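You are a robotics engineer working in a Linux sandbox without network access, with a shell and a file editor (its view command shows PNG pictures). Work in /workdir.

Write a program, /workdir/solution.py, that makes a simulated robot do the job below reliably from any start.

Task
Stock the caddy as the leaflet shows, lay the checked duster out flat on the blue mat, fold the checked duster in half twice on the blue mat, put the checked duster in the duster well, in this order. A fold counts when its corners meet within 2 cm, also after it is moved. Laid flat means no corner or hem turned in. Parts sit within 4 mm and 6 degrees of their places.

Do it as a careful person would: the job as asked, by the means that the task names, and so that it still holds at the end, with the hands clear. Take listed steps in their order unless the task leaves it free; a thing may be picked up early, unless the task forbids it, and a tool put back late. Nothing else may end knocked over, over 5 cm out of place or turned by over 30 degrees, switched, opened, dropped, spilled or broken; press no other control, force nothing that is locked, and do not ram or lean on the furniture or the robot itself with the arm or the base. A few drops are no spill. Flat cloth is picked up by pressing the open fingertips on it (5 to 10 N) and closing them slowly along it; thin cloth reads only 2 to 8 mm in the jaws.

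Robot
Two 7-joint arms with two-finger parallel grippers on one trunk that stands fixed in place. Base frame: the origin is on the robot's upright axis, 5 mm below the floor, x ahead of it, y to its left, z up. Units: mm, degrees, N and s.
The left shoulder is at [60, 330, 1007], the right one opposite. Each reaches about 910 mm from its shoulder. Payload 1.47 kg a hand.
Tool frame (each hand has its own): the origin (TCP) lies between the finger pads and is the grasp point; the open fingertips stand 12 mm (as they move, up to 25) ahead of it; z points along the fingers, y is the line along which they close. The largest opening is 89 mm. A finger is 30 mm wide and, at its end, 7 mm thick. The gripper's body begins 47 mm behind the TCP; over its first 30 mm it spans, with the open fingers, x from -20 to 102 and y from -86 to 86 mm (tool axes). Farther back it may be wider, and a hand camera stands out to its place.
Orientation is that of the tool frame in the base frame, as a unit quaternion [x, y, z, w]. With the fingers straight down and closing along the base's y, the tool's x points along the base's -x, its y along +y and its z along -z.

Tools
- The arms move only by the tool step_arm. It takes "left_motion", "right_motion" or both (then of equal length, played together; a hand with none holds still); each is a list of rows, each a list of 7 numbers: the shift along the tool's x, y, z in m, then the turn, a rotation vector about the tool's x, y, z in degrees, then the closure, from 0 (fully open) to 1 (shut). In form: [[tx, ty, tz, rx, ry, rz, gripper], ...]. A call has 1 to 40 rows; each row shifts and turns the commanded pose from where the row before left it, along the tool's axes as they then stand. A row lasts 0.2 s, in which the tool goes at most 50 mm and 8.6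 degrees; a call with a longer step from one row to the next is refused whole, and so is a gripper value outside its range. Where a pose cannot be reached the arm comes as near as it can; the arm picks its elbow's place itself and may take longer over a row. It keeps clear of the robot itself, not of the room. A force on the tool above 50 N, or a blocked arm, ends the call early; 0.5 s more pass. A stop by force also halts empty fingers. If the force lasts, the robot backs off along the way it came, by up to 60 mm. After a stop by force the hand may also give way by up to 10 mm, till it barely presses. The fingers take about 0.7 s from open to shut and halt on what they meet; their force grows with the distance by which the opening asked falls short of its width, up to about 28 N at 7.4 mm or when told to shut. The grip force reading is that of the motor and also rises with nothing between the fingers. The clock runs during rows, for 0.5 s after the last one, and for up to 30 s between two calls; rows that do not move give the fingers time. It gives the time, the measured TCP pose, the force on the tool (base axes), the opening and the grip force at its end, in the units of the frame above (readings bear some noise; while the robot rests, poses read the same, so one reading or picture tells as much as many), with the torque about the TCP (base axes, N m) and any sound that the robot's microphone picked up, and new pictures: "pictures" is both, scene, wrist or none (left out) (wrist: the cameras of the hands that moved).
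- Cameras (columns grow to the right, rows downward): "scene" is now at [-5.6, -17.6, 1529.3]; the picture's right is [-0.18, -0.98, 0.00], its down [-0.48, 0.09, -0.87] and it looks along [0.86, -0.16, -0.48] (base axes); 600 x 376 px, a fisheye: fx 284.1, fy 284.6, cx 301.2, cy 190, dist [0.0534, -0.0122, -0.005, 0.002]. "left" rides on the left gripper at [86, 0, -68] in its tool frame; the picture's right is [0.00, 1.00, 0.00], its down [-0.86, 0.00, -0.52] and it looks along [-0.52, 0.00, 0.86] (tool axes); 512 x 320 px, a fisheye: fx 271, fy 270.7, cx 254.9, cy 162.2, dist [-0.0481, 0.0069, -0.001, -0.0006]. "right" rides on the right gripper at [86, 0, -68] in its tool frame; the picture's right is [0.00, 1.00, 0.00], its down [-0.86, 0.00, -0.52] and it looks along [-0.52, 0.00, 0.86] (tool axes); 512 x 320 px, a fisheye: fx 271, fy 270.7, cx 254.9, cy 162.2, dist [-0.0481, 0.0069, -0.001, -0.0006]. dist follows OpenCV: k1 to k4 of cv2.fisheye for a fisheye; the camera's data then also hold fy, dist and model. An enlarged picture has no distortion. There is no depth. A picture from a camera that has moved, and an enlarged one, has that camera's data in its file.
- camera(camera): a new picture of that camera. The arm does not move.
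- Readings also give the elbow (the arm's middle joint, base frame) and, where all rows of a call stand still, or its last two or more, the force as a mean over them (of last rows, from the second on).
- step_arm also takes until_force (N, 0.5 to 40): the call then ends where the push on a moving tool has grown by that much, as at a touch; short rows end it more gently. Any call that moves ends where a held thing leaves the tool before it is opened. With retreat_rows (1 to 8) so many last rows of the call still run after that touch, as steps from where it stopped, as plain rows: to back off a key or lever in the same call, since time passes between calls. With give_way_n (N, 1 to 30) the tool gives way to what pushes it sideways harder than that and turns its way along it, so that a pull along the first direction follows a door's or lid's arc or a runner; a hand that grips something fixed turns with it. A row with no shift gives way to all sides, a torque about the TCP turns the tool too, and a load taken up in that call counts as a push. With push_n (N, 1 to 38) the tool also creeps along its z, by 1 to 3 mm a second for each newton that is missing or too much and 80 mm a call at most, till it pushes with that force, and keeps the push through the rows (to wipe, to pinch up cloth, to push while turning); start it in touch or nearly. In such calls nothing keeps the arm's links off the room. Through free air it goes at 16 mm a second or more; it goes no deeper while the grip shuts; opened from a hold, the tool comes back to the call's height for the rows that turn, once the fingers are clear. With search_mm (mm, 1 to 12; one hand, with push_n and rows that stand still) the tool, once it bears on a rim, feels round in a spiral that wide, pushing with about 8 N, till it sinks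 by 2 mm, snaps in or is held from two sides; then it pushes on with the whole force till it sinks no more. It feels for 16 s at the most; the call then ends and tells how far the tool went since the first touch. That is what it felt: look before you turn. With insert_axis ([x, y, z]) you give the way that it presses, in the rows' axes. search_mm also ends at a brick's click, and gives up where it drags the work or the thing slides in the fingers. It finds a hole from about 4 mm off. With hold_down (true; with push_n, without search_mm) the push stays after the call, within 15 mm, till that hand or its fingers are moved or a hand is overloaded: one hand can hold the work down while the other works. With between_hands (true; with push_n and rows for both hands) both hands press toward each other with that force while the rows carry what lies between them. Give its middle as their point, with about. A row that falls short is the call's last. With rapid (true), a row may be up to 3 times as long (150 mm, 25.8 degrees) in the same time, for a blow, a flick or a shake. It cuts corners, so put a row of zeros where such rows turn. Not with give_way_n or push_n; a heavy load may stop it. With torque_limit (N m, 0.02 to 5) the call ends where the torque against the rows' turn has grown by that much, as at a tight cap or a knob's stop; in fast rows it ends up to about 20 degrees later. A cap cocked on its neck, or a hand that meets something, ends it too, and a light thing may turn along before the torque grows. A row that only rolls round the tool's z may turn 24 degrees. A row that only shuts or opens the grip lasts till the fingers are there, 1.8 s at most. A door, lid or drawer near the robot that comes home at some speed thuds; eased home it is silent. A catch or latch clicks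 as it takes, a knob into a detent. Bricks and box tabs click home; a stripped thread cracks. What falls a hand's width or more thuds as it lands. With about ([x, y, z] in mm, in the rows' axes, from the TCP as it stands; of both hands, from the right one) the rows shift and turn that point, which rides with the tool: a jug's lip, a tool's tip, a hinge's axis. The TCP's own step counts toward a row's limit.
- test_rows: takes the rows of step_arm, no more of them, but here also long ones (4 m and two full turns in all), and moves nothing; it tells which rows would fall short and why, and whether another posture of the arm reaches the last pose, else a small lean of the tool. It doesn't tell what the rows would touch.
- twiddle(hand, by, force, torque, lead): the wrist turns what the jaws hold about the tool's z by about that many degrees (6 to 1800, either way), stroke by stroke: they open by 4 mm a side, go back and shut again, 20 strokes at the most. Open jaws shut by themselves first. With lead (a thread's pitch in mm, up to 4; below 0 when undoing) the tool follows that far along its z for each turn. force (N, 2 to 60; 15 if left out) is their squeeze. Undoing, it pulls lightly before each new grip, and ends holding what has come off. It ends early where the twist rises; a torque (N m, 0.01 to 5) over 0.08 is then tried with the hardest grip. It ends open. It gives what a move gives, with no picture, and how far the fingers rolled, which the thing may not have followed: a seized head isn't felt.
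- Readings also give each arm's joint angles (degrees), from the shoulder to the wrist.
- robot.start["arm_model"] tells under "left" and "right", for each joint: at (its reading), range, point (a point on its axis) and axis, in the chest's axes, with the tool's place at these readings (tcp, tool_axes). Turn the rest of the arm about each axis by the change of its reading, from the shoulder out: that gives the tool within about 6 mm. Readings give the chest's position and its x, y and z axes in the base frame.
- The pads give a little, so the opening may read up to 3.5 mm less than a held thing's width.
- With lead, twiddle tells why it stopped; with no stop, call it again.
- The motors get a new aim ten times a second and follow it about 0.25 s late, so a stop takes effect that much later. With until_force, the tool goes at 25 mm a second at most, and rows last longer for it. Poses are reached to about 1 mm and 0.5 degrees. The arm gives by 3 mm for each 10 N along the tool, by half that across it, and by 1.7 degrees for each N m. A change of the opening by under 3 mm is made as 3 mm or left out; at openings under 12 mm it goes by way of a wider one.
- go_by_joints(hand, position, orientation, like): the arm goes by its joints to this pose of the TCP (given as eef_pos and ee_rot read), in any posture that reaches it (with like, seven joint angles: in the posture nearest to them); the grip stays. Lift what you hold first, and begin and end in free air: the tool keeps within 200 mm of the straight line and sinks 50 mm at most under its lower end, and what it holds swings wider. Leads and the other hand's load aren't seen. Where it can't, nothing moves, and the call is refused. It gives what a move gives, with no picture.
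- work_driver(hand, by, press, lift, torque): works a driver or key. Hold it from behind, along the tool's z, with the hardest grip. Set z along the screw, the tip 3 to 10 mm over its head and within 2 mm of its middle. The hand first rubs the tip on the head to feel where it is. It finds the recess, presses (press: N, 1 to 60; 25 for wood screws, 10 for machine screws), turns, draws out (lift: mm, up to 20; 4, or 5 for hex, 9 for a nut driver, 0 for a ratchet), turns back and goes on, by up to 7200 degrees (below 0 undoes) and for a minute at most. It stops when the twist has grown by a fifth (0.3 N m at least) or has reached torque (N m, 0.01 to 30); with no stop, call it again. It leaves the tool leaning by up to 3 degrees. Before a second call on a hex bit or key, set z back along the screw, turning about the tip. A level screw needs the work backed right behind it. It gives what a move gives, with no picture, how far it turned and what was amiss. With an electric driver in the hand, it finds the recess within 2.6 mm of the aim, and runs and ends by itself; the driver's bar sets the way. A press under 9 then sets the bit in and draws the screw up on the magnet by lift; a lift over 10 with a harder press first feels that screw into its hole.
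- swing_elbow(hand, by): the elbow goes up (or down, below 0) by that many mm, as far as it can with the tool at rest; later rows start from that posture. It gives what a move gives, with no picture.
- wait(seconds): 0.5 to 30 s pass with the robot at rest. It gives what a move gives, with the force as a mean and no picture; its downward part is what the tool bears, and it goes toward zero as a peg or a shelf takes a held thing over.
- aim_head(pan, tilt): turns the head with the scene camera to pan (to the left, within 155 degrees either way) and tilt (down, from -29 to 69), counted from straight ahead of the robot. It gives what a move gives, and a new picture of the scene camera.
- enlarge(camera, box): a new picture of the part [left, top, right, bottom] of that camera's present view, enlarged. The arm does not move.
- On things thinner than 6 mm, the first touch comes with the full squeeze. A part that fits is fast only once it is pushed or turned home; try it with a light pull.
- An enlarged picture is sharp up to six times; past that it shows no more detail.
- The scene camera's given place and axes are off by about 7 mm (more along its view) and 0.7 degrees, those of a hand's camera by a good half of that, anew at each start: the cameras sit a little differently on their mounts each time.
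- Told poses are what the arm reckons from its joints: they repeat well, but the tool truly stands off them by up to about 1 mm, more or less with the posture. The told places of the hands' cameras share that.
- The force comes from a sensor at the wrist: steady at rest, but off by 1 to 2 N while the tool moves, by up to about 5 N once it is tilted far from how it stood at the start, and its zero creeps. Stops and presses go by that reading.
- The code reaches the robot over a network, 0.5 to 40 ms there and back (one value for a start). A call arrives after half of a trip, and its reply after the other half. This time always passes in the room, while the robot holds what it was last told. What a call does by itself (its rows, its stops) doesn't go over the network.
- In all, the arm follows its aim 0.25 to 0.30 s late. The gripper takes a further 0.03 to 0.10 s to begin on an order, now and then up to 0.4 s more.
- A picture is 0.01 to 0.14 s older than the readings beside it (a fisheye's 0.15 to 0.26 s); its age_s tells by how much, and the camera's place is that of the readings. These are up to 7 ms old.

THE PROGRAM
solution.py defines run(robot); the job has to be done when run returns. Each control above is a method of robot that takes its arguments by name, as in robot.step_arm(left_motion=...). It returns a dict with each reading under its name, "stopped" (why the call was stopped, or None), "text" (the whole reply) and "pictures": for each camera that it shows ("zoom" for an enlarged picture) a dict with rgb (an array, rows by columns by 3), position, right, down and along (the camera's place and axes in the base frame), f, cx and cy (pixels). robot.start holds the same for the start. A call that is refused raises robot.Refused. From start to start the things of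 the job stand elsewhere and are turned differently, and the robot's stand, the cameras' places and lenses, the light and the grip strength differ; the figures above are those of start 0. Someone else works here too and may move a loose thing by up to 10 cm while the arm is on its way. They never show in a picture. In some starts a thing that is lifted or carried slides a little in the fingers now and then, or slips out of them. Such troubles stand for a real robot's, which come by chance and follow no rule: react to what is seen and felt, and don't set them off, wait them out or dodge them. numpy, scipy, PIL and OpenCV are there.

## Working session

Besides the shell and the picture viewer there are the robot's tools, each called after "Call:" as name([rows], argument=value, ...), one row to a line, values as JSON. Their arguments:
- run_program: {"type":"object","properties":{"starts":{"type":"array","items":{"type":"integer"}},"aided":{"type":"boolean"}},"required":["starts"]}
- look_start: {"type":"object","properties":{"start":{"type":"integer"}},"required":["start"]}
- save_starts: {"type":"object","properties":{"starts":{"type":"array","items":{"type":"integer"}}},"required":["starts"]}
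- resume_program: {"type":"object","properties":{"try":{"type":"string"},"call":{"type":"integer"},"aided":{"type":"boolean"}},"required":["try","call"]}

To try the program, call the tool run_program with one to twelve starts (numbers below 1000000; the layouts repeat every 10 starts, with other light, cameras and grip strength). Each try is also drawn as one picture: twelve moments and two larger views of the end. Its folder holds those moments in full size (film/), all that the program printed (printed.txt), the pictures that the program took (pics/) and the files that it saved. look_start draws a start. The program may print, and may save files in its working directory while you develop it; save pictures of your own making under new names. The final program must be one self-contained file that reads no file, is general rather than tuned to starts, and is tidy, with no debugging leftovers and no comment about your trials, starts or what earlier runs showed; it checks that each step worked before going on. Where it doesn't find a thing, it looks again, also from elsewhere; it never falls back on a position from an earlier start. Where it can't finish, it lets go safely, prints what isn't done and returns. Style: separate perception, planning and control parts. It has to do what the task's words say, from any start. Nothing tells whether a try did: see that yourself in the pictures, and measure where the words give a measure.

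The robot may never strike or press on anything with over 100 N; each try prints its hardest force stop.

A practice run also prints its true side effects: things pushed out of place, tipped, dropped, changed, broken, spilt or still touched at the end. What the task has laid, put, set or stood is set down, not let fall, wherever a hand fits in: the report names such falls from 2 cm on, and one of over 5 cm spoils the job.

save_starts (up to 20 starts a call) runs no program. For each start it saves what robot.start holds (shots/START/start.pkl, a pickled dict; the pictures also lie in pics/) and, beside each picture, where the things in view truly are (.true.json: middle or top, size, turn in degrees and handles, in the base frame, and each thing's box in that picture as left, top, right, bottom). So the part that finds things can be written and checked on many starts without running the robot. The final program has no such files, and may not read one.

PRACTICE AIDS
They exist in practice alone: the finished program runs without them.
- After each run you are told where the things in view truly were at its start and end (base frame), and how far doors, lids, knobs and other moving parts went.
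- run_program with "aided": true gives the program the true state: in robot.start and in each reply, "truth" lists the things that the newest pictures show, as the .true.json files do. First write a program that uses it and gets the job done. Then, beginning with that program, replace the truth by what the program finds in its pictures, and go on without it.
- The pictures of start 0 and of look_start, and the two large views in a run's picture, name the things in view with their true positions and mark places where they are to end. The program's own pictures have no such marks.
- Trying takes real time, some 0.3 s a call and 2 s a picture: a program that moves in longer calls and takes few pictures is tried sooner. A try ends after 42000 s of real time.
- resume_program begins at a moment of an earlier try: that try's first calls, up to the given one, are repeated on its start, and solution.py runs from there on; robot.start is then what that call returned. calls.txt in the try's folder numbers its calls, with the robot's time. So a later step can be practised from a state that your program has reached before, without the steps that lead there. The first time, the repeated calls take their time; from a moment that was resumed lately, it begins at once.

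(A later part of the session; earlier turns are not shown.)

```bash
cd /workdir && cat src/p94_duster.py
```

```text
# ======================================================================================
# The job: the duster
# ======================================================================================

TIP_DEPTH, DEEP_DEPTH, SHARP_CORNER = 19, 28, 19


class ClothHandler:
    """Looks at the duster, pinches it and lets it go."""

    def __init__(self, site):
        self.site, self.arms, self.mat = site, site.arms, site.mat
        self.ahead, self.left = site.mat.R[:, 0], site.mat.R[:, 1]
        sheet = self.look()
        self.warmth, foot = sheet.warmth, leaflet_foot(sheet.view, self.mat)
        self.relief = site.relief([box.placed(self.mat) for box in leaflet_boxes(foot)])
        # Where its far left corner is to lie (in the mat's frame): as nearly between the arms as the mat allows.
        self.far_hem = min(115, foot - 40)
        self.left_hem = float(np.clip(100 - self.mat.p[1], 100, 215))
        log("foot", foot, self.far_hem, self.left_hem)  # DEV

    def outline_in(self, view):
        return Silhouette(view, self.mat * Pose([-6, -4, 0]), MAT_SIZE / 2 + [7, 10])

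    def look(self, hands=HANDS):
        """The duster on the mat, seen from the head with these hands out of the way."""
        self.arms.park({hand: CLEAR_OF_MAT[hand] for hand in hands})
        DEV["tag"] = "s"  # DEV
        sheet = self.outline_in(self.site.cameras.look("scene", self.mat.p, 300))
        log_cloth(self, sheet)  # DEV
        return sheet

    def refind(self, hand, tip, reach=35):
        found = self.outline_in(self.site.cameras.look(hand, tip.p, 65 + reach)).refind(tip, reach)
        if found is None:
            raise Trouble("the duster has been moved")
        return found

    def approach(self, paths):
        """Moves these hands, while a hand that has nothing to do goes out of their way."""
        idle = {hand: CLEAR_OF_MAT[hand] for hand in HANDS if self.arms.closure[hand] < 1
                and norm(self.arms.pose(hand).p - CLEAR_OF_MAT[hand].p) > 10}
        self.arms.travel({**idle, **paths}, settle=3)

    def peek(self, tip):
        """Finds a tip with the nearer hand's camera from straight above, where its height does not matter."""
        hand = min(HANDS, key=lambda side: abs(norm(tip.p - SHOULDERS[side]) - 650))
        self.arms.closure[hand] = 0.0
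        self.approach({hand: peek_pose(hand, tip.p)})
        DEV["tag"] = "peek"  # DEV
        return self.refind(hand, tip)

    def hover(self, pinches):
        for hand, pinch in pinches.items():
            self.arms.closure[hand] = closure_for(pinch.opening)
        self.approach({hand: pinch.pose.shifted(160 * UP) for hand, pinch in pinches.items()})
        self.arms.move({hand: pinch.pose.shifted(PINCH_HOVER * UP) for hand, pinch in pinches.items()}, settle=3)

    def stroke(self, pinches, force, opening):
        """Sets the fingertips down and moves them along the cloth to this opening, all hands at once."""
        arms = self.arms
        for hand, pinch in pinches.items():
            arms.closure[hand] = closure_for(pinch.opening)
        arms.move({hand: [pinch.pose.shifted(rise * UP - pinch.shift) for rise in (35, 9)]
                   for hand, pinch in pinches.items()}, speed=90)
        for hand in pinches:
            arms.touch(hand, arms.pose(hand).shifted(-25 * UP), 3, speed=12)
        arms.press_and_grip({hand: pinch.shift for hand, pinch in pinches.items()}, force, opening)
        forces = [arms.force(hand) for hand in pinches]  # DEV
        arms.lift(pinches, 14, 60)
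        log("gather" if opening == 0 else "smooth", DEV["n"], [(h, self.mat.local(p.point)[:2], tool_coordinates(h, p.pose)[3:].round(), p.opening, arms.opening(h)) for h, p in pinches.items()], forces)  # DEV

    def gather(self, pinches):
        self.stroke(pinches, 7, 0)

    def take(self, pinches, reach=35):
        """Pinches tips one after the other, each where the hand's camera finds it."""
        self.hover(pinches)
        for hand, pinch in pinches.items():
            for deeper in (0, 4, 9, 16):
                DEV["tag"] = "hover"  # DEV
                aimed = pinch.aimed_at(self.refind(hand, pinch.tip, reach), deeper)
                self.gather({hand: aimed})
                if self.arms.opening(hand) > DOUBLED_CLOTH:
                    break
                self.arms.move({hand: aimed.pose.shifted(6 * UP)}, speed=60)
                self.arms.grip({hand: aimed.opening})
                self.arms.move({hand: pinch.pose.shifted(PINCH_HOVER * UP)}, speed=120, settle=3)
            else:
                raise Trouble("the duster could not be pinched")

    def lay_down(self, paths, speed):
        """Follows the paths, lets go at their ends and rises."""
        self.arms.move(paths, speed=speed, loaded=True)
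        log_truth(self, "down")  # DEV
        self.arms.grip({hand: RELEASE_OPENING for hand in paths})
        self.arms.move({hand: self.arms.pose(hand) * Pose(-32 * UP) for hand in paths}, speed=50, settle=0)
        self.arms.lift(paths, 150, 200)

    def carry(self, pinches, paths, least_opening, force=5, twice=False):
        """Pinches the cloth and lays it down along the paths. Gathering it twice makes a deeper fold in the jaws."""
        arms = self.arms
        self.hover(pinches)
        self.stroke(pinches, force, 0)
        if twice:
            record(self, "first", pinches)  # DEV
            arms.move({hand: pinch.pose.shifted(4 * UP) for hand, pinch in pinches.items()}, speed=50)
            arms.grip(dict.fromkeys(pinches, RELEASE_OPENING))
            arms.lift(pinches, 10, 50)
            self.stroke(pinches, force, 0)
        record(self, "pinched", pinches)  # DEV
        if min(map(arms.opening, pinches)) < least_opening:
            raise Trouble("the fingers did not catch the duster")
        self.lay_down(paths, 90)

    def let_go(self):
        """Lowers whatever the hands still hold onto the mat, opens them and raises them."""
        arms, paths = self.arms, {}
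        arms.aims.clear()
        for hand in HANDS:
            if arms.closure[hand] == 1 and arms.opening(hand) > 0.5:
                pose = arms.pose(hand)
                place = self.mat(np.clip(self.mat.local(pose.p), [-120, -200, 0], [self.far_hem, 200, 35]))
                paths[hand] = [within_reach(hand, Pose(p, pose.R)) for p in (at_height(place, pose.p[2]), place)]
        if paths:
            arms.play(arms.rows_along(paths, 80))
        arms.grip({hand: 30 for hand in HANDS})
        arms.lift([hand for hand in HANDS if arms.pose(hand).p[2] < self.mat.p[2] + 200], 170, 120)


class Spreader(ClothHandler):
    """Turns the heap into a flat square."""

    def spread(self, loose_side=180):
        """Lays the duster out until it lies flat and true; gives its corners. A heap is first taken at loose_side."""
        for attempt in range(12):
            corners = None
            try:
                sheet = self.fetch()
                if sheet.lies_open():
                    sheet, corners = self.smooth_corners(sheet)
                    if corners and self.suits_folding(sheet, corners, attempt):
                        return sheet, corners
                pinches, yaws = self.take_hem(sheet, corners) or self.draw_out(sheet, loose_side)
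                self.lay_out(pinches, yaws, self.stretch(pinches, yaws))
            except Trouble:
                log("TROUBLE", traceback.format_exc().splitlines()[-1])  # DEV
                self.let_go()
            loose_side = 180 + 70 * np.sin(2 * attempt + 1)
        raise Trouble("the duster does not lie flat")

    def fetch(self):
        """Gives the duster on the mat, after bringing it back there if it lies in the well or on the way to it."""
        for _ in range(3):
            sheet = self.look()
            if sheet.share > 0.12 and self.mat.local(sheet.middle)[1] < 190:
                return sheet
            self.arms.park(PARKED)
            frame = self.site.caddy * Pose([-30, -110, 5])
            sheet = Silhouette(self.site.cameras.look("scene", frame.p, 300), frame, (190, 220), 0.72 * self.warmth)
            self.carry(*plan_fetching(sheet.inner_points(), self.relief), 0.5)
        raise Trouble("the duster does not come back onto the mat")

    def smooth_corners(self, sheet):
        """Measures the corners closely and smooths blunt ones; gives the sheet and, if all of them show, the corners."""
        for tolerances in ((8, -np.inf, -np.inf, 8), (14,) * 4, (np.inf,) * 4):
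            try:
                corners = [self.peek(corner) for corner in sheet.corners]
            except Trouble:
                return sheet, None
            log("peek", DEV["n"], [(self.mat.local(t.p)[:2].round(), round(t.bluntness)) for t in corners]); DEV["quad"] = sheet; record(self, "PEEK", corners)  # DEV
            blunt = [corner for corner, tolerance in zip(corners, tolerances) if corner.bluntness > tolerance]
            if not blunt:
                return sheet, corners
            for corner in blunt:
                how = DEV["how"] = DEV["rng"].choice(["pat", "both"]); DEV["at"] = corner.p; record(self, "before", None)  # DEV
                if how == "both": self.smooth(corner); corner = self.peek(corner); record(self, "smoothed", None)  # DEV
                self.pat(corner)
                log_truth(self, "patted"); record(self, "patted", None)  # DEV
            sheet = self.look()

    def smooth(self, corner):
        """Strokes a corner outward with opening fingers, if a hand can get there."""
        start = corner.p + 30 * corner.inward
        options = [option for hand in HANDS for option in smoothing_options(hand, start, -corner.inward, self.relief)]
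        if options:
            strokes = choose([options])
            self.hover(strokes)
            self.stroke(strokes, 5, SMOOTHING_SPAN)
            self.arms.lift(strokes, 150, 200)

    def pat(self, corner):
        """Pushes a tip that stands up outward and presses it down, if a hand can get there."""
        options = [option for hand in HANDS for option in patting_options(hand, corner, self.relief)]
        if options:
            (hand, pat), = choose([options]).items()
            self.hover({hand: pat})
            path = [pat.pose.shifted(rise * UP - back * pat.shift) for rise, back in ((35, 1), (9, 1), (8, 0))]
            self.arms.move({hand: path}, speed=60)
            self.arms.press(hand, 6)
            self.arms.lift([hand], 150, 200)

    def suits_folding(self, sheet, corners, leniency):
        places = self.mat.local([corner.p for corner in sheet.corners])
        log("misfit", fold_misfit(places), fold_misfit(np.array([c.p for c in corners])))  # DEV
        return (max(corner.bluntness for corner in corners) <= SHARP_CORNER and fold_misfit(places) < 10 + leniency
                and np.all(np.abs(places[:, :2]) < MAT_SIZE / 2 + 3) and abs(heading(places[2] - places[3])) < 15)

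    def draw_out(self, sheet, side):
        """Lifts the heap by its tip on this side and trails it across the mat; the left hand takes the trailing end."""
        pinches = choose([tip_options("right", sheet.extreme(toward(side)), DEEP_DEPTH, self.relief)])
        stations = [(pinches["right"].point + 180 * UP, pinches["right"].yaw),
                    *((self.mat([-60, y, z]), -30) for y, z in ((190, 390), (165, 340), (20, 150), (-60, 85)))]
        path = plan_route(pinches, {"right": stations}, self.relief)["right"]
        self.take(pinches, reach=60)
        self.arms.move({"right": path[:2]}, speed=180, settle=4)
        self.arms.move({"right": path[2:]}, speed=140)
        tail = self.look(["left"]).extreme(self.left)
        left = choose([tip_options("left", tail, DEEP_DEPTH, self.relief), [Option("right", path[-1], 0)]],
                      rises=(0, PINCH_HOVER, 160))["left"]
        self.take({"left": left}, reach=60)
        return {"left": left, **pinches}, {"left": -45, "right": 45}

    def take_hem(self, sheet, corners):
        """Pinches the two tips that most likely are the ends of a hem, if there are any within reach.

        Gives the pinches and how each is to be turned. Once all corners show, the blunter ones are left to trail.
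        """
        if sheet.share < 0.42:
            return None
        if corners:
            pairs = [(-(a.bluntness + b.bluntness) / 30, (a, b)) for a, b in zip(corners, corners[1:] + corners[:1])]
        else:
            pairs = [(sheet.hem_likeness(a, b), (a, b)) for a, b in itertools.combinations(sheet.tips(), 2)
                     if norm(a.p - b.p) > 130]
        plans = []
        for merit, pair in sorted(pairs, key=lambda scored: -scored[0])[:5]:
            for tips in (dict(zip(HANDS, pair)), dict(zip(HANDS, pair[::-1]))):
                line = unit(tips["left"].p - tips["right"].p)
                face = np.sign(np.cross(line, sheet.middle - tips["right"].p)[2])
                goals = {hand: Tip(self.mat([self.far_hem, y, 0]), face * unit(-self.ahead + side * self.left))
                         for hand, y, side in (("left", self.left_hem, -1), ("right", self.left_hem - DUSTER_SIZE, 1))}
                if line @ self.left > -0.3:
                    with contextlib.suppress(Trouble):
                        pinches = choose([tip_options(hand, tip, TIP_DEPTH if tip.trueness > 0.55 else DEEP_DEPTH,
                                                      self.relief, goals[hand]) for hand, tip in tips.items()],
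                                         rises=(0, -PINCH_HOVER))
                        cost = sum(pinch.cost for pinch in pinches.values()) / 500 - 0.1 * line @ self.left
                        plans.append((merit - cost, pinches, goals))
                        log("   pair", [(self.mat.local(t.p)[:2].round(), t.trueness) for t in tips.values()], merit, cost)  # DEV
        if not plans:
            return None
        _, pinches, goals = max(plans, key=lambda plan: plan[0])
        self.take(pinches, reach=50)
        return pinches, {hand: pinches[hand].yaw_for(goal.inward, goal.p) for hand, goal in goals.items()}

    def stretch(self, pinches, yaws):
        """Lifts the cloth and draws the hands apart until it is taut; gives the width between them."""
        held = {hand: self.arms.pose(hand)(pinch.pose.local(pinch.point)) for hand, pinch in pinches.items()}
        slack = np.clip(norm(held["left"] - held["right"]), 130, 215)
        stations = {}
        for hand, y in (("left", 185), ("right", 185 - slack)):
            low, high = at_height(held[hand], self.mat.p[2] + 110), self.mat([-80, y, 310])
            yaw = tool_coordinates(hand, self.arms.pose(hand))[3]
            stations[hand] = [(low + share * (high - low), yaw + share * (yaws[hand] - yaw)) for share in (0.1, 0.5, 1)]
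        paths = plan_route(pinches, stations, self.relief)
        self.arms.move(paths, speed=160, loaded=True)
        self.arms.touch("right", paths["right"][-1].shifted((slack - 420) * self.left), 2.5)
        width = norm(self.arms.pose("left")([0, 0, 25]) - self.arms.pose("right")([0, 0, 25]))
        log("width", width, self.arms.force("right"), [self.arms.opening(h) for h in HANDS])  # DEV
        if min(map(self.arms.opening, HANDS)) < 1:
            raise Trouble("the duster slipped out of the fingers")
        return width

    def lay_out(self, pinches, yaws, width):
        """Lets the cloth hang in front of the table and draws it over the edge onto the mat."""
        inset = norm(pinches["left"].point - pinches["left"].tip.p) / np.sqrt(2)
        end = self.far_hem - inset - np.interp(width, (285, 335), (0, 45))
        left = min(max(self.left_hem - inset, width - 205), 195)
        stations = {hand: [(self.mat([x, left + offset, z]), yaws[hand])
                           for x, z in ((-250, 295), (-250, 200), (-150, 90), (end - 40, 22), (end, 4))]
                    for hand, offset in (("left", 0), ("right", 4 - width))}
        self.lay_down(plan_route(pinches, stations, self.relief), 140)


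class Duster(Spreader):
    """Folds the flat duster by lifting it along the line of each fold, and stows it."""

    def fold_once(self, corners):
        """Leaves a strip that runs away from the robot, with its open side to the right."""
        right, left = (corners[0].p + corners[1].p) / 2, (corners[2].p + corners[3].p) / 2
        line = unit(left - right)
        pinches = ridge_pinches({"left": left - 4 * line + self.ahead, "right": right + 4 * line + self.ahead}, self.relief, 90)
        goal = self.mat * Pose([-38, np.clip(28 - self.mat.p[1], 48, 160), 0], turn_z(90))
        self.carry(pinches, plan_fold(pinches, goal, FIRST_SLOPE, 36, self.relief), DOUBLED_CLOTH, 9)
        strip = self.look()
        record(self, "F1", strip)  # DEV
        if not (0.46 < strip.share < 0.6 and strip.raggedness() < 18):
            raise Trouble("the first fold went wrong")
        return strip

    def fold_again(self, strip):
        """Leaves a square with the duster's corners at the far right."""
        corners = [corner.p for corner in strip.corners]
        line = unit(np.cross(UP, corners[1] + corners[2] - corners[0] - corners[3]))
        ends = {"left": (corners[2] + corners[3]) / 2 - 10 * line, "right": (corners[0] + corners[1]) / 2 + 18 * line}
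        pinches = ridge_pinches(ends, self.relief, 0, upright="right")
        goal = self.mat * Pose([min(self.far_hem, 110) - 170, self.mat.local(sum(ends.values()) / 2)[1], 0], turn_z(180))
        self.carry(pinches, plan_fold(pinches, goal, SECOND_SLOPE, 54, self.relief), DOUBLED_CLOTH, 9, twice=True)
        square = self.look()
        record(self, "F2", square)  # DEV
        if not (0.22 < square.share < 0.32 and square.raggedness() < 18):
            raise Trouble("the second fold went wrong")
        return square

    def view_from_above(self, hand, point):
        self.arms.closure[hand] = 0.0
        self.approach({hand: peek_pose(hand, point)})
        DEV["tag"] = "top"  # DEV
        return self.site.cameras.look(hand, point, 150)

    def height_at(self, hand, corner, depths):
        """How high the fingertips come to stand on the layers so far within a corner."""
        pose = probing_pose(hand, corner, depths)
        self.arms.move({hand: [self.arms.pose(hand).shifted(18 * UP), pose.shifted(24 * UP), pose.shifted(12 * UP)]}, speed=90, settle=1)
        return self.arms.press(hand, 5) - pose.p[2]

    def corners_meet(self, hand, corner):
        self.arms.closure[hand] = 1.0
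        self.approach({hand: probing_pose(hand, corner, (0, 0)).shifted(60 * UP)})
        DEV["probes"] = [(d, self.height_at(hand, corner, d), self.arms.force(hand)[2]) for d in ((45, 45), (28, 28), (22, 22), (16, 16), (10, 10), (10, 22), (22, 10), (16, 28), (28, 16), (10, 34), (34, 10), (22, 34), (34, 22), (4, 28), (28, 4), (-12, -12))]  # DEV
        self.arms.lift([hand], 150, 200)
        self.arms.closure[hand] = 0.0

    def stow(self, square):
        square = self.outline_in(self.view_from_above("right", square.middle))
        record(self, "TOP", square)  # DEV
        self.corners_meet("right", square.corners[1])
        square = self.outline_in(self.view_from_above("right", square.middle))
        record(self, "PROBED", square)  # DEV
        if DEV["rng"].random() > 0.5: return  # DEV
        first, second = square.corners[3].p, square.corners[0].p
        self.carry(*plan_stowing((first + second) / 2, unit(np.cross(UP, second - first)), self.site.caddy, self.relief), DOUBLED_CLOTH)
        square = Silhouette(self.view_from_above("left", self.site.caddy.p), self.site.caddy, (WELL_SIZE / 2,) * 2)
        record(self, "WELL", square)  # DEV
        self.corners_meet("left", square.corners[0])
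        square = Silhouette(self.view_from_above("left", self.site.caddy.p), self.site.caddy, (WELL_SIZE / 2,) * 2)
        record(self, "WPROBED", square)  # DEV
```

```bash
cd /workdir && cat exp/fz.py && cat src/dev.py && cat mk.sh build.sh last.sh sm.sh lg.sh && cat tmp/site.py | cut -c1-300
```

```text
EDGE = -207
def J(D, tag): log(tag, [np.round(D.arms.state[f"{h}_joint angles"]).astype(int).tolist() for h in HANDS])
def slide(D, hand, point, shift, spin=0, way=None, force=3, opening=80):
    A = D.arms
    p = choose([pinch_options(hand, point, D.left if way is None else way, opening, D.relief)]); D.hover(p); P = p[hand].pose
    A.move({hand: P.shifted(8 * UP)}, speed=90); A.touch(hand, P.shifted(-25 * UP), 2, 12)
    Q = A.pose(hand); rows = A.rows_along({hand: [Pose(point + shift, turn_z(spin)) * Q.shifted(-point)]}, 40)[hand]
    A.play({hand: A.still(hand, 3) + rows + A.still(hand, 2)}, push_n=force, insert_axis=(-Q.R[2]).tolist()); log("slid", A.force(hand)); A.lift([hand], 30, 60); A.lift([hand], 200, 200)
def level(D, hand, tips, lean=60, toe=10, spin=0):
    s = 1 if hand == "left" else -1; h = D.mat.yaw + spin - s * toe
    return tool_pose(D.mat(tips), h + 90 * s, lean * toward(h)) * Pose([0, 0, -25])
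def joints_to(D, hand, pose, like):
    D.arms.state.update(D.arms.robot.go_by_joints(hand=hand, position=pose.p.tolist(), like=like, orientation=Rotation.from_matrix(pose.R).as_quat().tolist()))
def wrists(D, tag, r=60):
    DEV["tag"] = tag; v = [D.site.cameras.look(h, D.arms.pose(h)([0, 0, 25]), r).number for h in HANDS]
    log("  ", tag, v, cloth_truth(D.mat), [D.mat.local(D.arms.pose(h)([0, 0, 25])) for h in HANDS], [D.arms.opening(h) for h in HANDS], [D.arms.force(h) for h in HANDS])
def face_grip(D, ys, lean=62, gap=1, z=-2):
    A = D.arms
    for h in HANDS: joints_to(D, h, level(D, h, (-150, ys[h] + (40 if h == "left" else -40), 220)), [40, -10, 0, 130, 0, -50, 90])
    J(D, "bent"); A.closure = {h: closure_for(44) for h in HANDS}
    A.move({h: [level(D, h, (EDGE - 30, ys[h], 90), lean), level(D, h, (EDGE - 30, ys[h], z), lean)] for h in HANDS}, speed=120, settle=3); J(D, "low"); wrists(D, "before")
    A.move({h: level(D, h, (EDGE - gap, ys[h], z), lean) for h in HANDS}, speed=40, settle=3); J(D, "in"); wrists(D, "in")
    A.grip({h: 0 for h in HANDS}, 8); wrists(D, "shut")
def zfold(D, strip, over=17):
    A, M = D.arms, D.mat; c = M.local([k.p for k in strip.corners]); near = (c[0] + c[3]) / 2
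    slide(D, "right", M(near + [100, 0, 0]), (EDGE - over - near[0]) * D.ahead, 90 - heading(c[3] - c[0])); A.park(CLEAR_OF_MAT); log_truth(D, "slid")
    ys = {"left": c[3][1] - 16, "right": c[0][1] + 22}; face_grip(D, ys)
    K = true_corners(); held = np.argsort(K[:, 0])[:2]; free = np.argsort(K[:, 0])[2:]; off = M.local(K[held].mean(0)) - [EDGE - 2, 0, 0]; depth = -off[0]
    route = lambda pts, dy=0: {h: [level(D, h, (x, ys[h] + dy, z), l) for x, z, l in pts] for h in HANDS}
    A.move(route([(EDGE - 2, 40, 62), (-190, 120, 65), (-120, 300, 72), (-235, 300, 68)]), speed=110, loaded=True); log_truth(D, "hang")
    A.move(route([(-235, 220, 70), (-130, 150, 72), (-10, 135, 72)]), speed=90, loaded=True, settle=3); J(D, "far")
    log_truth(D, "half"); f = true_corners()[free].mean(0)
    t = M.local(f); x = t[0] + depth
    A.move(route([(x + 60, 65, 65), (x + 18, 26, 58), (x, 14, 58)], t[1] - off[1]), speed=70, loaded=True); wrists(D, "down")
    A.grip({h: 14 for h in HANDS}); A.aims.clear()
    A.move(route([(x - 35, 26, 58), (x - 40, 200, 60)], t[1] - off[1]), speed=70); J(D, "up")
    for h in HANDS: A.restore(h, CLEAR_OF_MAT[h])
    square = D.look(); record(D, "F2", square); D.view_from_above("right", square.middle); return square
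def slide2(D, points, motions, force=3, opening=60):
    """points: hand->point; motions: list of Pose (base->base)"""
    A = D.arms
    P = choose([[p for p in pinch_options(h, q, D.left, opening, D.relief) if abs(wrist_roll(h, p.pose) + motions[-1].yaw) < 140] for h, q in points.items()]); D.hover(P)
    A.move({h: p.pose.shifted(8 * UP) for h, p in P.items()}, speed=90)
    for h, p in P.items(): A.touch(h, p.pose.shifted(-25 * UP), 2, 12)
    rows = A.rows_along({h: [m * A.pose(h) for m in motions] for h in P}, 40)
    A.play({h: A.still(h, 3) + r + A.still(h, 2) for h, r in rows.items()}, push_n=force, insert_axis=[0, 0, 1]); log("slid", [A.force(h) for h in P]); A.lift(P, 30, 60); A.lift(P, 200, 200)
def about(p, q, spin): return Pose(q, turn_z(spin)) * Pose(-p)
def zfold2(D, sheet, tag, over=19, lean=58):
    A, M = D.arms, D.mat; c = M.local([k.p for k in sheet.corners]); near = (c[0] + c[3]) / 2; wide = c[3][1] - c[0][1] > 200
    pts = {"left": M(c[3] + [60, -50, 0]), "right": M(c[0] + [60, 50, 0])} if wide else {"right": M(near + [80, 0, 0])}
    slide2(D, pts, [about(M(near), M([EDGE - over, near[1], 0]), 90 - heading(c[3] - c[0]))]); A.park(CLEAR_OF_MAT); log_truth(D, "slid")
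    ys = {"left": c[3][1] - 20, "right": c[0][1] + 20}; face_grip(D, ys, lean)
    K = M.local(true_corners()); held = np.argsort(K[:, 0])[:2]; free = np.argsort(K[:, 0])[2:]; off = K[held].mean(0) - [EDGE - 1, 0, 0]; depth = -off[0]
    route = lambda pts, dx=0, dy=0: {h: [level(D, h, (x + s * dx, ys[h] + dy, z), l) for x, z, l in pts] for h, s in zip(HANDS, (1, -1))}
    A.move(route([(EDGE - 2, 40, lean), (-190, 120, 62), (-120, 300, 68), (-235, 300, 64)]), speed=110, loaded=True); log_truth(D, "hang")
    A.move(route([(-235, 220, 64), (-130, 150, 68), (0, 135, 70)]), speed=90, loaded=True, settle=3); J(D, "far")
    log_truth(D, "half"); F = M.local(true_corners()[free]); F = F[np.argsort(F[:, 1])]; t = F.mean(0); x = t[0] + depth + 3; dx = (F[1, 0] - F[0, 0]) / 2 * wide * 0.88
    A.move(route([(x + 55, 62, 62)], dx, t[1] - off[1]), speed=70, loaded=True, settle=3)
    DEV["tag"] = "aim"; [D.site.cameras.look(h, M([t[0], ys[h] + s * 20, 0]), 90) for h, s in zip(HANDS, (1, -1))]; log("aim", DEV["n"], cloth_truth(M))
    A.move(route([(x + 18, 26, 58), (x, 14, 58)], dx, t[1] - off[1]), speed=70, loaded=True); wrists(D, "down")
    A.grip({h: 14 for h in HANDS}); A.aims.clear()
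    A.move(route([(x - 35, 26, 58), (x - 30, 200, 60)], dx, t[1] - off[1]), speed=70); J(D, "up")
    for h in HANDS: A.restore(h, CLEAR_OF_MAT[h])
    square = D.look(); record(D, tag, square); return square
def quarter(D, strip):
    M = D.mat; c = np.mean([k.p for k in strip.corners], 0); m = M.local(c)
    slide2(D, {"left": c}, [about(c, M([-50, m[1], 0]), 5), about(c, M([-35, m[1], 0]), 45), about(c, M([-35, 100, 0]), 90)], opening=80)
    return D.look()


# ---------------- DEV ONLY ----------------
import pickle, builtins, time, traceback, os
np.set_printoptions(precision=1, suppress=True, linewidth=200)
DEV = dict(truth={}, time=0.0, calls=0, n=0, log=None, all=[])
def _f(a):
    if isinstance(a, (float, np.floating)): return f"{a:.2f}"
    if isinstance(a, Pose): return f"<{a.p} yaw {a.yaw:.1f} z {a.R[:,2].round(2).tolist()}>"
    if isinstance(a, (list, tuple)): return "[" + " ".join(_f(x) for x in a) + "]"
    if isinstance(a, dict): return "{" + " ".join(f"{k}:{_f(x)}" for k, x in a.items()) + "}"
    return str(a)
def log(*a):
    if DEV["log"] is None: return builtins.print(*map(_f, a)) if DEV.get("echo") else None
    builtins.print(f"c{DEV['calls']} t{DEV['time']:.0f}", *map(_f, a), file=DEV["log"], flush=True)
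class Spy:
    def __init__(self, robot):
        self.robot, self.start, self.Refused = robot, robot.start, robot.Refused
        DEV["log"] = open("log.txt", "w"); self.note(robot.start)
    def note(self, r):
        DEV["time"] = r.get("time", DEV["time"])
        if "left_elbow" in r:
            with open("states.pkl", "ab") as f: pickle.dump(dict(call=DEV["calls"], **{k: v for k, v in r.items() if k.startswith(("left_", "right_"))}), f)
        if r.get("pictures") and r.get("truth"):
            DEV["all"] = r["truth"]
            for t in r["truth"]: DEV["truth"][t["name"]] = t
    def __getattr__(self, name):
        def call(**kw):
            r = getattr(self.robot, name)(**kw); DEV["calls"] += 1; self.note(r); return r
        return call
def keep_view(name, picture, view, cams):
    DEV["n"] += 1; view.number = DEV["n"]
    site = DEV.get("site")
    fr = {k: (f.p, f.R) for k, f in (("caddy", site.caddy), ("mat", site.mat)) if f is not None} if site else {}
    pic = dict(picture); pic["rgb"] = cv2.imencode(".png", picture["rgb"])[1]
    pickle.dump(dict(name=name, picture=pic, mount=cams.mounts[name], mounts=cams.mounts, white=cams.whites[name], truth=DEV["all"], call=DEV["calls"], tag=DEV.get("tag"),
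                     hands={h: (cams.arms.pose(h).p, cams.arms.pose(h).R, cams.arms.opening(h)) for h in HANDS}, **fr), open(f"v{DEV['n']:03d}.pkl", "wb"))
def true_frame(name):
    t = DEV["truth"].get(name)
    return t and Pose(t["top"], turn_z(t["yaw"] + 90))
def off_truth(frame, name):
    t = true_frame(name)
    return None if t is None else np.r_[frame.p - t.p, wrap(frame.yaw - t.yaw)]
def true_corners():
    t = DEV["truth"].get("checked duster")
    return None if t is None else np.array(t["own_corners"])
def guarded(main):
    def run(robot):
        try: main(Spy(robot))
        except Exception as e:
            log(traceback.format_exc()); builtins.print("EXC", repr(e)[:200])
    return run
def cloth_truth(mat):
    t = DEV["truth"].get("checked duster")
    return "" if t is None else str(mat.local(true_corners()).round().astype(int).tolist()).replace(" ", "") + f" open {t['lies_open']} top {int(t['top_z'] - mat.p[2])}"
def log_cloth(D, sheet):
    log("LOOK", sheet.view.number, f"share {sheet.share:.2f}", sheet.sides().round().astype(int), f"rag {sheet.raggedness():.0f}", "|", cloth_truth(D.mat))
def log_truth(D, tag):
    if not DEV["truth"]: return
    DEV["tag"] = tag; v = D.site.cameras.look("scene", D.mat.p if norm(D.arms.pose("left").p - D.site.caddy.p) > 150 else D.site.caddy.p, 300)
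    log("  ", tag, v.number, cloth_truth(D.mat))
def spread_of(tag):
    K = true_corners(); d = norm(K[:, None] - K); M = DEV["site"].mat; L = M.local(K)
    if tag == "F1":
        o = np.argsort(L[:, 1]); log("RESULT F1", (L[o[0]] - L[o[1]]).round(), (L[o[2]] - L[o[3]]).round(), round(d[o[0], o[1]]), round(d[o[2], o[3]]))
    else: log("RESULT", tag, round(d.max()), str((L - at_height(L.mean(0), L[:, 2].min())).round().astype(int).tolist()).replace(" ", ""))
def part_error(part, pose, full=False):
    T = [t for t in DEV["all"] if t["name"].split()[-1] == part.name.split()[-1]]
    if pose is None or not T: return "-"
    t = min(T, key=lambda t: norm(pose.p - t["centre"])); tilt = np.degrees(np.arccos(np.clip(pose.R[2, 2], -1, 1)))
    if full: return f"{pose.p - t['centre']} yaw {wrap(pose.yaw - t['yaw'] + 90, 180):.1f} tilt {tilt:.0f}/{t['tilt']}"
    return f"{norm(pose.p - t['centre']):.1f}" + (f"(t{tilt:.0f}/{t['tilt']})" if abs(tilt - t["tilt"]) > 3 else "")
def record(D, tag, what):
    if not DEV["truth"]: return
    rec = dict(tag=tag, call=DEV["calls"], V={k: DEV.get(k) for k in ("how", "v1", "v2")})
    if tag in ("pinched", "first"):
        log_truth(D, tag); rec.update(points={h: D.mat.local(p.point) for h, p in what.items()}, tilt={h: p.tilt for h, p in what.items()}, op={h: D.arms.opening(h) for h in what})
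    elif tag in ("FLAT", "PEEK"): rec.update(seen=D.mat.local([c.p for c in what]), blunt=[c.bluntness for c in what], quad=D.mat.local([c.p for c in DEV["quad"].corners]), qn=DEV["quad"].view.number)
    elif what is None: rec.update(at=D.mat.local(DEV["at"]))
    else: rec.update(seen=D.mat.local([c.p for c in what.corners]), share=what.share, rag=what.raggedness(), probes=DEV.get("probes"))
    K = D.mat.local(true_corners()); t = DEV["truth"]["checked duster"]; rec.update(K=K, n=DEV["n"], open=t["lies_open"], top=t["top_z"] - D.mat.p[2])
    d = norm(K[:, None] - K)
    if tag in ("F1", "F2", "WELL", "PROBED", "WPROBED"): log("RESULT", tag, np.sort(d, 1)[:, 1].max().round() if tag == "F1" else d.max().round())
    with open("rec.pkl", "ab") as f: pickle.dump(rec, f)
#!/bin/bash
# mk.sh LIB 'python line(s)': resume build
cd /workdir; cat > exp/g4.py <<F
def main(robot):
    site = resume_site(robot); site.parts = {p: p.seat(site.caddy) for p in PARTS}; D = Duster(site); A = D.arms; M = D.mat
    $2
run = guarded(main)
F
./build.sh tmp/site.py $1 exp/g4.py >/dev/null
#!/bin/bash
# build.sh exp/NAME.py -> dev build with that run(); build.sh final -> stripped build
cd /workdir
if [ "$1" = final ]; then cat src/p[0-9]*.py | grep -v '# DEV' > solution.py
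else cat src/p[0-9]*.py src/dev.py "$@" > solution.py; fi
python3 -m py_compile solution.py && wc -l solution.py
#!/bin/bash
# last.sh [views] : log of the newest run and a montage
cd /workdir; r=$(ls runs | tail -1); echo $r; tail -n +4 runs/$r/log.txt | grep -vE '^    |^  File|restore| off ' | cut -c1-${2:-170}; [ -n "$1" ] && python3 pick.py 300 4 $r:$1 2>&1 | tail -1
#!/bin/bash
for d in /workdir/runs/$1*; do echo "== ${d##*/} rounds $(grep -c ' width ' $d/log.txt) smooth $(grep -c ' smooth ' $d/log.txt)"; grep -E 'STOCKED|TROUBLE|FLAT|RESULT|Error|Trouble:|STOPPED' $d/log.txt | sed 's/<run_path>.Trouble: //' | cut -c1-${2:-130}; done
#!/bin/bash
for d in /workdir/runs/$1*; do echo "== ${d##*/}"; grep -v ' off .*\[\]$' $d/log.txt | grep -v '^    ' | grep -Ev "${2:-zzzz}" | cut -c1-${3:-230}; done
def resume_site(robot):
    site = DEV["site"] = Site(robot); site.cameras.aim_head(8, 48)
    site.caddy, site.mat = Pose([733.8021207879266, 261.56614369259023, 765.5744725849617], [[0.999993912895613, -0.0034891505729980387, 0.0], [0.0034891505729980387, 0.999993912895613, 0.0], [0.0, 0.0, 1.0]]), Pose([703.7093237591292, -167.56064617491637, 749.556215228786], [[0.9999925306146875, -0
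    site.cameras.mounts = {k: np.array(v) for k, v in {'scene': [-4.38884989777944, -0.7334201205069171, -12.605981400368224, 0.16862912966549265, -0.5154699236432269, -0.49307219964649907], 'left': [1.9957609362327464, 2.0865112307010545, -15.54760025210246, -0.2745954219843042, 0.09015046477536649
    return site
```

```bash
cd /workdir && cat src/p1_base.py src/p5_cloth.py
```

```text
"""Stock a blackboard caddy, then spread, fold and stow the checked duster.

Lengths are in mm and angles in degrees, in the robot's base frame unless said otherwise.
The file has five parts: models of the things, perception, planning, control and the job.
"""
import contextlib
import functools
import itertools
from dataclasses import dataclass, replace

import cv2
import numpy as np
from scipy import ndimage
from scipy.spatial.transform import Rotation

# ======================================================================================
# Geometry and models of the things
# ======================================================================================

UP = np.array([0.0, 0.0, 1.0])
HANDS = ("left", "right")


class Trouble(Exception):
    """A step did not work out as planned."""


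def vec(*values):
    return np.array(values, float)


def norm(v):
    return np.linalg.norm(v, axis=-1)


def unit(v):
    v = np.asarray(v, float)
    return v / np.maximum(norm(v), 1e-9)[..., None]


def wrap(angle, period=360.0):
    return (angle + period / 2) % period - period / 2


def heading(v):
    return float(np.degrees(np.arctan2(v[1], v[0])))


def toward(angle):
    """The level unit vector with this heading."""
    return vec(np.cos(np.radians(angle)), np.sin(np.radians(angle)), 0)


def at_height(point, z):
    return vec(point[0], point[1], z)


def turn(rotvec):
    return cv2.Rodrigues(np.radians(np.asarray(rotvec, float)))[0]


def turn_z(angle):
    return turn([0, 0, angle])


def angle_between(a, b):
    """The angle between two rotation matrices."""
    return float(np.degrees(np.arccos(np.clip((np.trace(a.T @ b) - 1) / 2, -1, 1))))


class Pose:
    """A rigid frame: origin p and axes R (columns). Calling it maps points out of the frame."""

    def __init__(self, p=(0, 0, 0), R=None):
        self.p = np.array(p, float)
        self.R = np.eye(3) if R is None else np.array(R, float)

    def __call__(self, points):
        return np.asarray(points, float) @ self.R.T + self.p

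    def __mul__(self, other):
        return Pose(self(other.p), self.R @ other.R)

    def local(self, points):
        return (np.asarray(points, float) - self.p) @ self.R

    def inverse(self):
        return Pose(-self.p @ self.R, self.R.T)

    def shifted(self, shift):
        return Pose(self.p + shift, self.R)

    def nudged(self, change):
        """This frame after a shift and a turn (six numbers) along its own axes."""
        return self * Pose(change[:3], turn(change[3:]))

    def slid(self, change):
        """This frame after a shift along the base's axes and a turn about the vertical."""
        return Pose(self.p + change[:3], turn_z(change[3]) @ self.R)

    @property
    def yaw(self):
        return heading(self.R[:, 0])


@dataclass
class Box:
    pose: Pose
    size: np.ndarray
    kind: str = ""

    @staticmethod
    def spanning(xs, ys, zs, kind=""):
        span = np.array([xs, ys, zs], float)
        return Box(Pose(span.mean(1)), np.ptp(span, axis=1), kind)

    def placed(self, frame):
        return Box(frame * self.pose, self.size, self.kind)

    def corners(self):
        return self.pose(np.array(list(itertools.product((-0.5, 0.5), repeat=3))) * self.size)

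    def distance(self, points):
        """Signed distance of points from the surface, negative inside."""
        out = np.abs(self.pose.local(points)) - self.size / 2
        return norm(np.maximum(out, 0)) + np.minimum(out.max(-1), 0)

    def hit(self, origin, rays):
        """How far each ray runs before it enters the box; infinite where it misses."""
        start, way = self.pose.local(origin), rays @ self.pose.R
        way = np.where(np.abs(way) < 1e-9, 1e-9, way)
        a, b = (-self.size / 2 - start) / way, (self.size / 2 - start) / way
        enter, leave = np.minimum(a, b).max(-1), np.maximum(a, b).min(-1)
        return np.where((enter < leave) & (enter > 0), enter, np.inf)

    def edge_points(self, spacing):
        """Points along the twelve edges, and the edges' directions there."""
        points, directions = [], []
        for axis in range(3):
            count = max(1, int(self.size[axis] / spacing))
            for signs in itertools.product((-0.5, 0.5), repeat=2):
                row = np.tile(np.insert(signs, axis, 0.0), (count, 1))
                row[:, axis] = (np.arange(count) + 1) / (count + 1) - 0.5
                points.append(row * self.size)
                directions.append(np.tile(self.pose.R[:, axis], (count, 1)))
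        return self.pose(np.vstack(points)), np.vstack(directions)

    def face_points(self, spacing):
        """Points spread over the six faces, and the outward directions there."""
        points, normals = [], []
        for axis, side in itertools.product(range(3), (-1, 1)):
            spans = [np.linspace(-s / 2, s / 2, 2 * max(int(s / spacing), 1) + 1)[1::2] for s in self.size]
            spans[axis] = [side * self.size[axis] / 2]
            points.append(np.array(list(itertools.product(*spans))))
            normals.append(np.tile(side * self.pose.R[:, axis], (len(points[-1]), 1)))
        return self.pose(np.vstack(points)), np.vstack(normals)


@dataclass
class Rim:
    """A level rectangle that shows as an edge: its inside (sign 1) or outside (-1) has the mark."""
    centre: tuple
    size: tuple
    mark: str
    sign: int = 1
    leeway: float = 0.03
    sides: tuple = ((0, -1), (1, -1), (1, 1), (0, 1))

    def points(self):
        """Points along the sides, and the outward directions there."""
        points, outward = [], []
        for axis, side in self.sides:
            length = self.size[1 - axis]
            row = np.zeros((int(1.5 * np.sqrt(length)), 3))
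            row[:, axis] = side * self.size[axis] / 2
            row[:, 1 - axis] = np.linspace(-1, 1, len(row)) * (length / 2 - 5)
            points.append(row + self.centre)
            outward.append(np.tile(side * np.eye(3)[axis], (len(row), 1)))
        return np.vstack(points), np.vstack(outward)


@dataclass
class Model:
    """A thing that lies level: its boxes, how much each of their colours tells, and its rims."""
    boxes: list
    weights: dict
    rims: list


def walls(centre, inner, thickness, height, kind):
    """The four walls round a rectangular pocket."""
    (x, y), a, b, t = centre, inner[0] / 2, inner[1] / 2, thickness
    return ([Box.spanning((x + s * a, x + s * (a + t)), (y - b - t, y + b + t), (0, height), kind) for s in (-1, 1)]
            + [Box.spanning((x - a, x + a), (y + s * b, y + s * (b + t)), (0, height), kind) for s in (-1, 1)])



# ======================================================================================
# Perception: the duster
# ======================================================================================

@dataclass
class Tip:
    """A pointed place of the duster's outline, and the direction into the cloth.

    bluntness is how much is missing of a square point; trueness is how well the checks there suit a corner.
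    """
    p: np.ndarray
    inward: np.ndarray
    bluntness: float = 0.0
    trueness: float = 1.0


class Silhouette:
    """The duster as a view shows it on a level plane, drawn with one pixel per mm.

    It is looked for within half (x, y) of the frame's origin, where nothing else has so much warmth of colour.
    """

    def __init__(self, view, frame, half, least_warmth=0.25):
        self.view, self.frame, self.half = view, frame, np.asarray(half, float)
        self.rgb = view.plan(view.rgb, frame.shifted(2 * UP), self.half, 1.0)
        red, green, blue = cv2.split(cv2.GaussianBlur(self.rgb, (0, 0), 0.9))
        warmth = (red - blue - 3) / (red + blue + 1)
        warm = (warmth > least_warmth) & (red > 0.8 * green)
        warm = cv2.morphologyEx(warm.astype(np.uint8), cv2.MORPH_OPEN, np.ones((3, 3), np.uint8))
        warm = cv2.morphologyEx(warm, cv2.MORPH_CLOSE, cv2.getStructuringElement(cv2.MORPH_ELLIPSE, (9, 9)))
        contours = cv2.findContours(warm, cv2.RETR_EXTERNAL, cv2.CHAIN_APPROX_NONE)[0]
        contour = max(contours, key=cv2.contourArea, default=np.zeros((1, 1, 2), np.int32))
        self.share = cv2.contourArea(contour) / DUSTER_SIZE ** 2
        self.mask = cv2.drawContours(np.zeros_like(warm), [contour], -1, 1, -1)
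        self.warmth = float(np.median(warmth[self.mask > 0]))
        self.outline = self.points_at(even_loop(contour[:, 0].astype(float)))
        self.middle = self.outline.mean(0)
        self.weave = weave_directions(green / (red + 1), self.mask)
        self.checks = red_lines(green / (red + 1), self.mask)

    def points_at(self, pixels):
        return self.frame(np.insert(pixels[..., ::-1] - self.half, 2, 0, axis=-1))

    def pixels_at(self, points):
        return (self.frame.local(points)[..., :2] + self.half)[..., ::-1]

    def tip_at(self, index):
        ahead, behind = (self.outline[(index + s * np.arange(20, 45)) % len(self.outline)].mean(0) for s in (1, -1))
        point = self.outline[index]
        return Tip(point, unit(np.cross(UP, unit(ahead - point) - unit(behind - point))),
                   trueness=self.corner_likeness(point, heading(ahead - point), heading(behind - point)))

    def corner_likeness(self, point, first, second):
        """How well the red lines match those of a corner whose hems leave point with about these headings."""
        grid = np.array(list(itertools.product(np.arange(5, 76, 2.5), repeat=2)))
        weights = np.exp(-norm(grid / 78) ** 2)
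        weights /= weights.sum()

        def standardised(values):
            values = values - (values @ weights)[..., None]
            return values / np.sqrt(values ** 2 @ weights + 1e-4)[..., None]

        ideal = standardised(np.exp(-(wrap(grid - CHECK_MARGIN, CHECK_PITCH) / 5.6) ** 2).max(1))
        grids = grid + np.array(list(itertools.product(range(-8, 9, 4), repeat=2)))[:, None]
        hems = [[toward(first + a), toward(second + b)] for a, b in itertools.product((-10, 0, 10), repeat=2)]
        seen = sample(self.checks, self.pixels_at(point + grids @ np.array(hems)[:, None]))
        return float((standardised(seen) * ideal @ weights).max())

    def tips(self, arm=22):
        """The places where the outline turns outward by more than 30 degrees."""
        ahead, behind = (unit(np.roll(self.outline, -k, 0) - self.outline) for k in (arm, -arm))
        bend = np.degrees(np.arctan2(np.cross(-behind, ahead)[:, 2], np.sum(-behind * ahead, -1)))
        peaks = np.flatnonzero((bend > 30) & (bend == ndimage.maximum_filter1d(bend, 2 * arm, mode="wrap")))
        return [self.tip_at(index) for index in peaks]

    def extreme(self, way):
        return self.tip_at((self.outline @ way).argmax())

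    def inner_points(self):
        """Points well within the outline, the innermost first."""
        depths = cv2.distanceTransform(self.mask, cv2.DIST_L2, 3)[::12, ::12]
        return self.points_at(12.0 * np.argwhere(depths > 12)[np.argsort(-depths[depths > 12]), ::-1])

    def refind(self, tip, reach):
        """The tip as this view shows it: the outline's outermost point near there, or None."""
        offset = self.outline - tip.p
        outward = -offset @ tip.inward - 0.3 * np.abs(offset @ np.cross(UP, tip.inward))
        best = np.where(norm(offset) < reach + 5, outward, -np.inf).argmax()
        if norm(offset[best]) >= reach:
            return None
        depths = np.arange(25, 50, 2.0)
        across = self.outline[best] + depths[:, None, None] * tip.inward + np.outer(range(-90, 91), np.cross(UP, tip.inward))
        widths = sample(self.mask.astype(np.float32), self.pixels_at(across)).sum(1)
        return Tip(self.outline[best], tip.inward, float(np.median(widths / 2 - depths)))

    def corners(self):
        """The corners of the four-sided figure that fits the outline: near right, far right, far left, near left."""
        points = self.frame.local(self.outline)[:, :2].astype(np.float32)
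        quad = cv2.boxPoints(cv2.minAreaRect(points))
        quad = quad[::-1] if cv2.contourArea(quad, oriented=True) < 0 else quad
        for _ in range(3):
            lines = [fit_side(points, a, b) for a, b in zip(quad, np.roll(quad, -1, 0))]
            crossings = np.cross(np.roll(lines, 1, 0), lines)
            if np.abs(crossings[:, 2]).min() > 0.5:
                quad = crossings[:, :2] / crossings[:, 2:]
        quad = self.frame(np.insert(np.roll(quad, -quad.sum(1).argmin(), 0), 2, 0, axis=1))
        return [Tip(q, unit(unit(a - q) + unit(b - q))) for q, a, b in zip(quad, np.roll(quad, 1, 0), np.roll(quad, -1, 0))]

    def sides(self):
        """The lengths of the right, far, left and near side."""
        quad = np.array([corner.p for corner in self.corners])
        return norm(np.roll(quad, -1, 0) - quad)

    def gaps(self, points):
        """How far points lie from the outline."""
        return norm(np.asarray(points)[:, None] - self.outline[::2]).min(1)

    def raggedness(self):
        """The greatest distance from the sides of the four-sided figure to the outline."""
        quad = np.array([corner.p for corner in self.corners])
        return float(self.gaps(np.linspace(quad, np.roll(quad, -1, 0), 30)[3:-3].reshape(-1, 3)).max())

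    def lies_open(self):
        """A hem that is turned in shortens two sides, or leaves a bay in the outline."""
        return self.share > 0.95 and self.sides().min() > DUSTER_SIZE - 12 and self.raggedness() < 12

    def hem_likeness(self, a, b):
        """How well the stretch between two tips passes for a whole hem: from corner to corner along the checks."""
        length, line = norm(b.p - a.p), np.linspace(a.p, b.p, 60)
        inward = unit(np.cross(UP, b.p - a.p))
        inward *= np.sign(inward @ (self.middle - a.p))
        weave = sample(self.weave, self.pixels_at(line[:, None] + np.arange(8, 50, 2)[:, None] * inward)).reshape(-1, 2)
        aligned = weave.sum(0) @ toward(4 * (heading(b.p - a.p) - self.frame.yaw))[:2] / (norm(weave).sum() + 1e-9)
        depths = (self.outline - a.p) @ inward
        jutting = np.ptp(self.outline[depths < 60] @ unit(b.p - a.p)) - length - depths.min()
        return (2 * (a.trueness + b.trueness) + 1.2 * aligned - jutting / 70
                + min(length, DUSTER_SIZE) / 150 - max(length - DUSTER_SIZE - 15, 0) / 16)


def even_loop(pixels):
    """A closed contour, smoothed and spaced by one pixel; it runs anticlockwise as seen from above."""
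    smooth = ndimage.gaussian_filter1d(pixels, 1.5, axis=0, mode="wrap")
    if cv2.contourArea(smooth.astype(np.float32), oriented=True) > 0:
        smooth = smooth[::-1]
    closed = np.vstack([smooth, smooth[:1]])
    along = np.r_[0, np.cumsum(norm(np.diff(closed, axis=0)))]
    return np.stack([np.interp(np.arange(max(along[-1], 1)), along, values) for values in closed.T], -1)


def fit_side(points, a, b):
    """The line (in homogeneous form) through the points along the middle of the stretch from a to b."""
    way = unit(b - a)
    along, across = (points - a) @ way / max(norm(b - a), 1), (points - a) @ [-way[1], way[0]]
    near = points[(np.abs(along - 0.5) < 0.36) & (np.abs(across) < 45)]
    dx, dy, x, y = cv2.fitLine(near, cv2.DIST_HUBER, 0, 0.01, 0.01).ravel() if len(near) > 10 else (*way, *a)
    return vec(-dy, dx, x * dy - y * dx)


def weave_directions(greenness, mask):
    """For each pixel a vector at four times the heading of the red lines there, as long as they are strong."""
    slope = ndimage.gaussian_filter(greenness, 1.5, order=(1, 0)) + 1j * ndimage.gaussian_filter(greenness, 1.5, order=(0, 1))
    fourfold = slope ** 4 / (np.abs(slope) ** 2 + 1e-12) * cv2.erode(mask, np.ones((11, 11), np.uint8))
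    return np.dstack([fourfold.real, fourfold.imag]).astype(np.float32)


def red_lines(greenness, mask):
    """For each pixel of the cloth how red it is, from 0 on the yellow ground to 1 on the lines."""
    inside = cv2.erode(mask, np.ones((5, 5), np.uint8)) > 0
    red, yellow = np.percentile(greenness[inside] if inside.any() else greenness, [4, 60])
    redness = np.clip((yellow - greenness) / (yellow - red + 1e-6), 0, 1) * inside
    return cv2.GaussianBlur(redness.astype(np.float32), (0, 0), 2.5)


def leaflet_foot(view, mat):
    """How far back (x in its frame) the mat is free of the leaflet."""
    white = view.plan(view.likeness("white"), mat, MAT_SIZE / 2 - [0, 6], 1.0) > 0.5
    covered = ndimage.binary_opening(white, np.ones((5, 15))).any(1)
    return min([x for x in np.flatnonzero(covered) - MAT_SIZE[0] / 2 if x > 120], default=MAT_SIZE[0] / 2)
```

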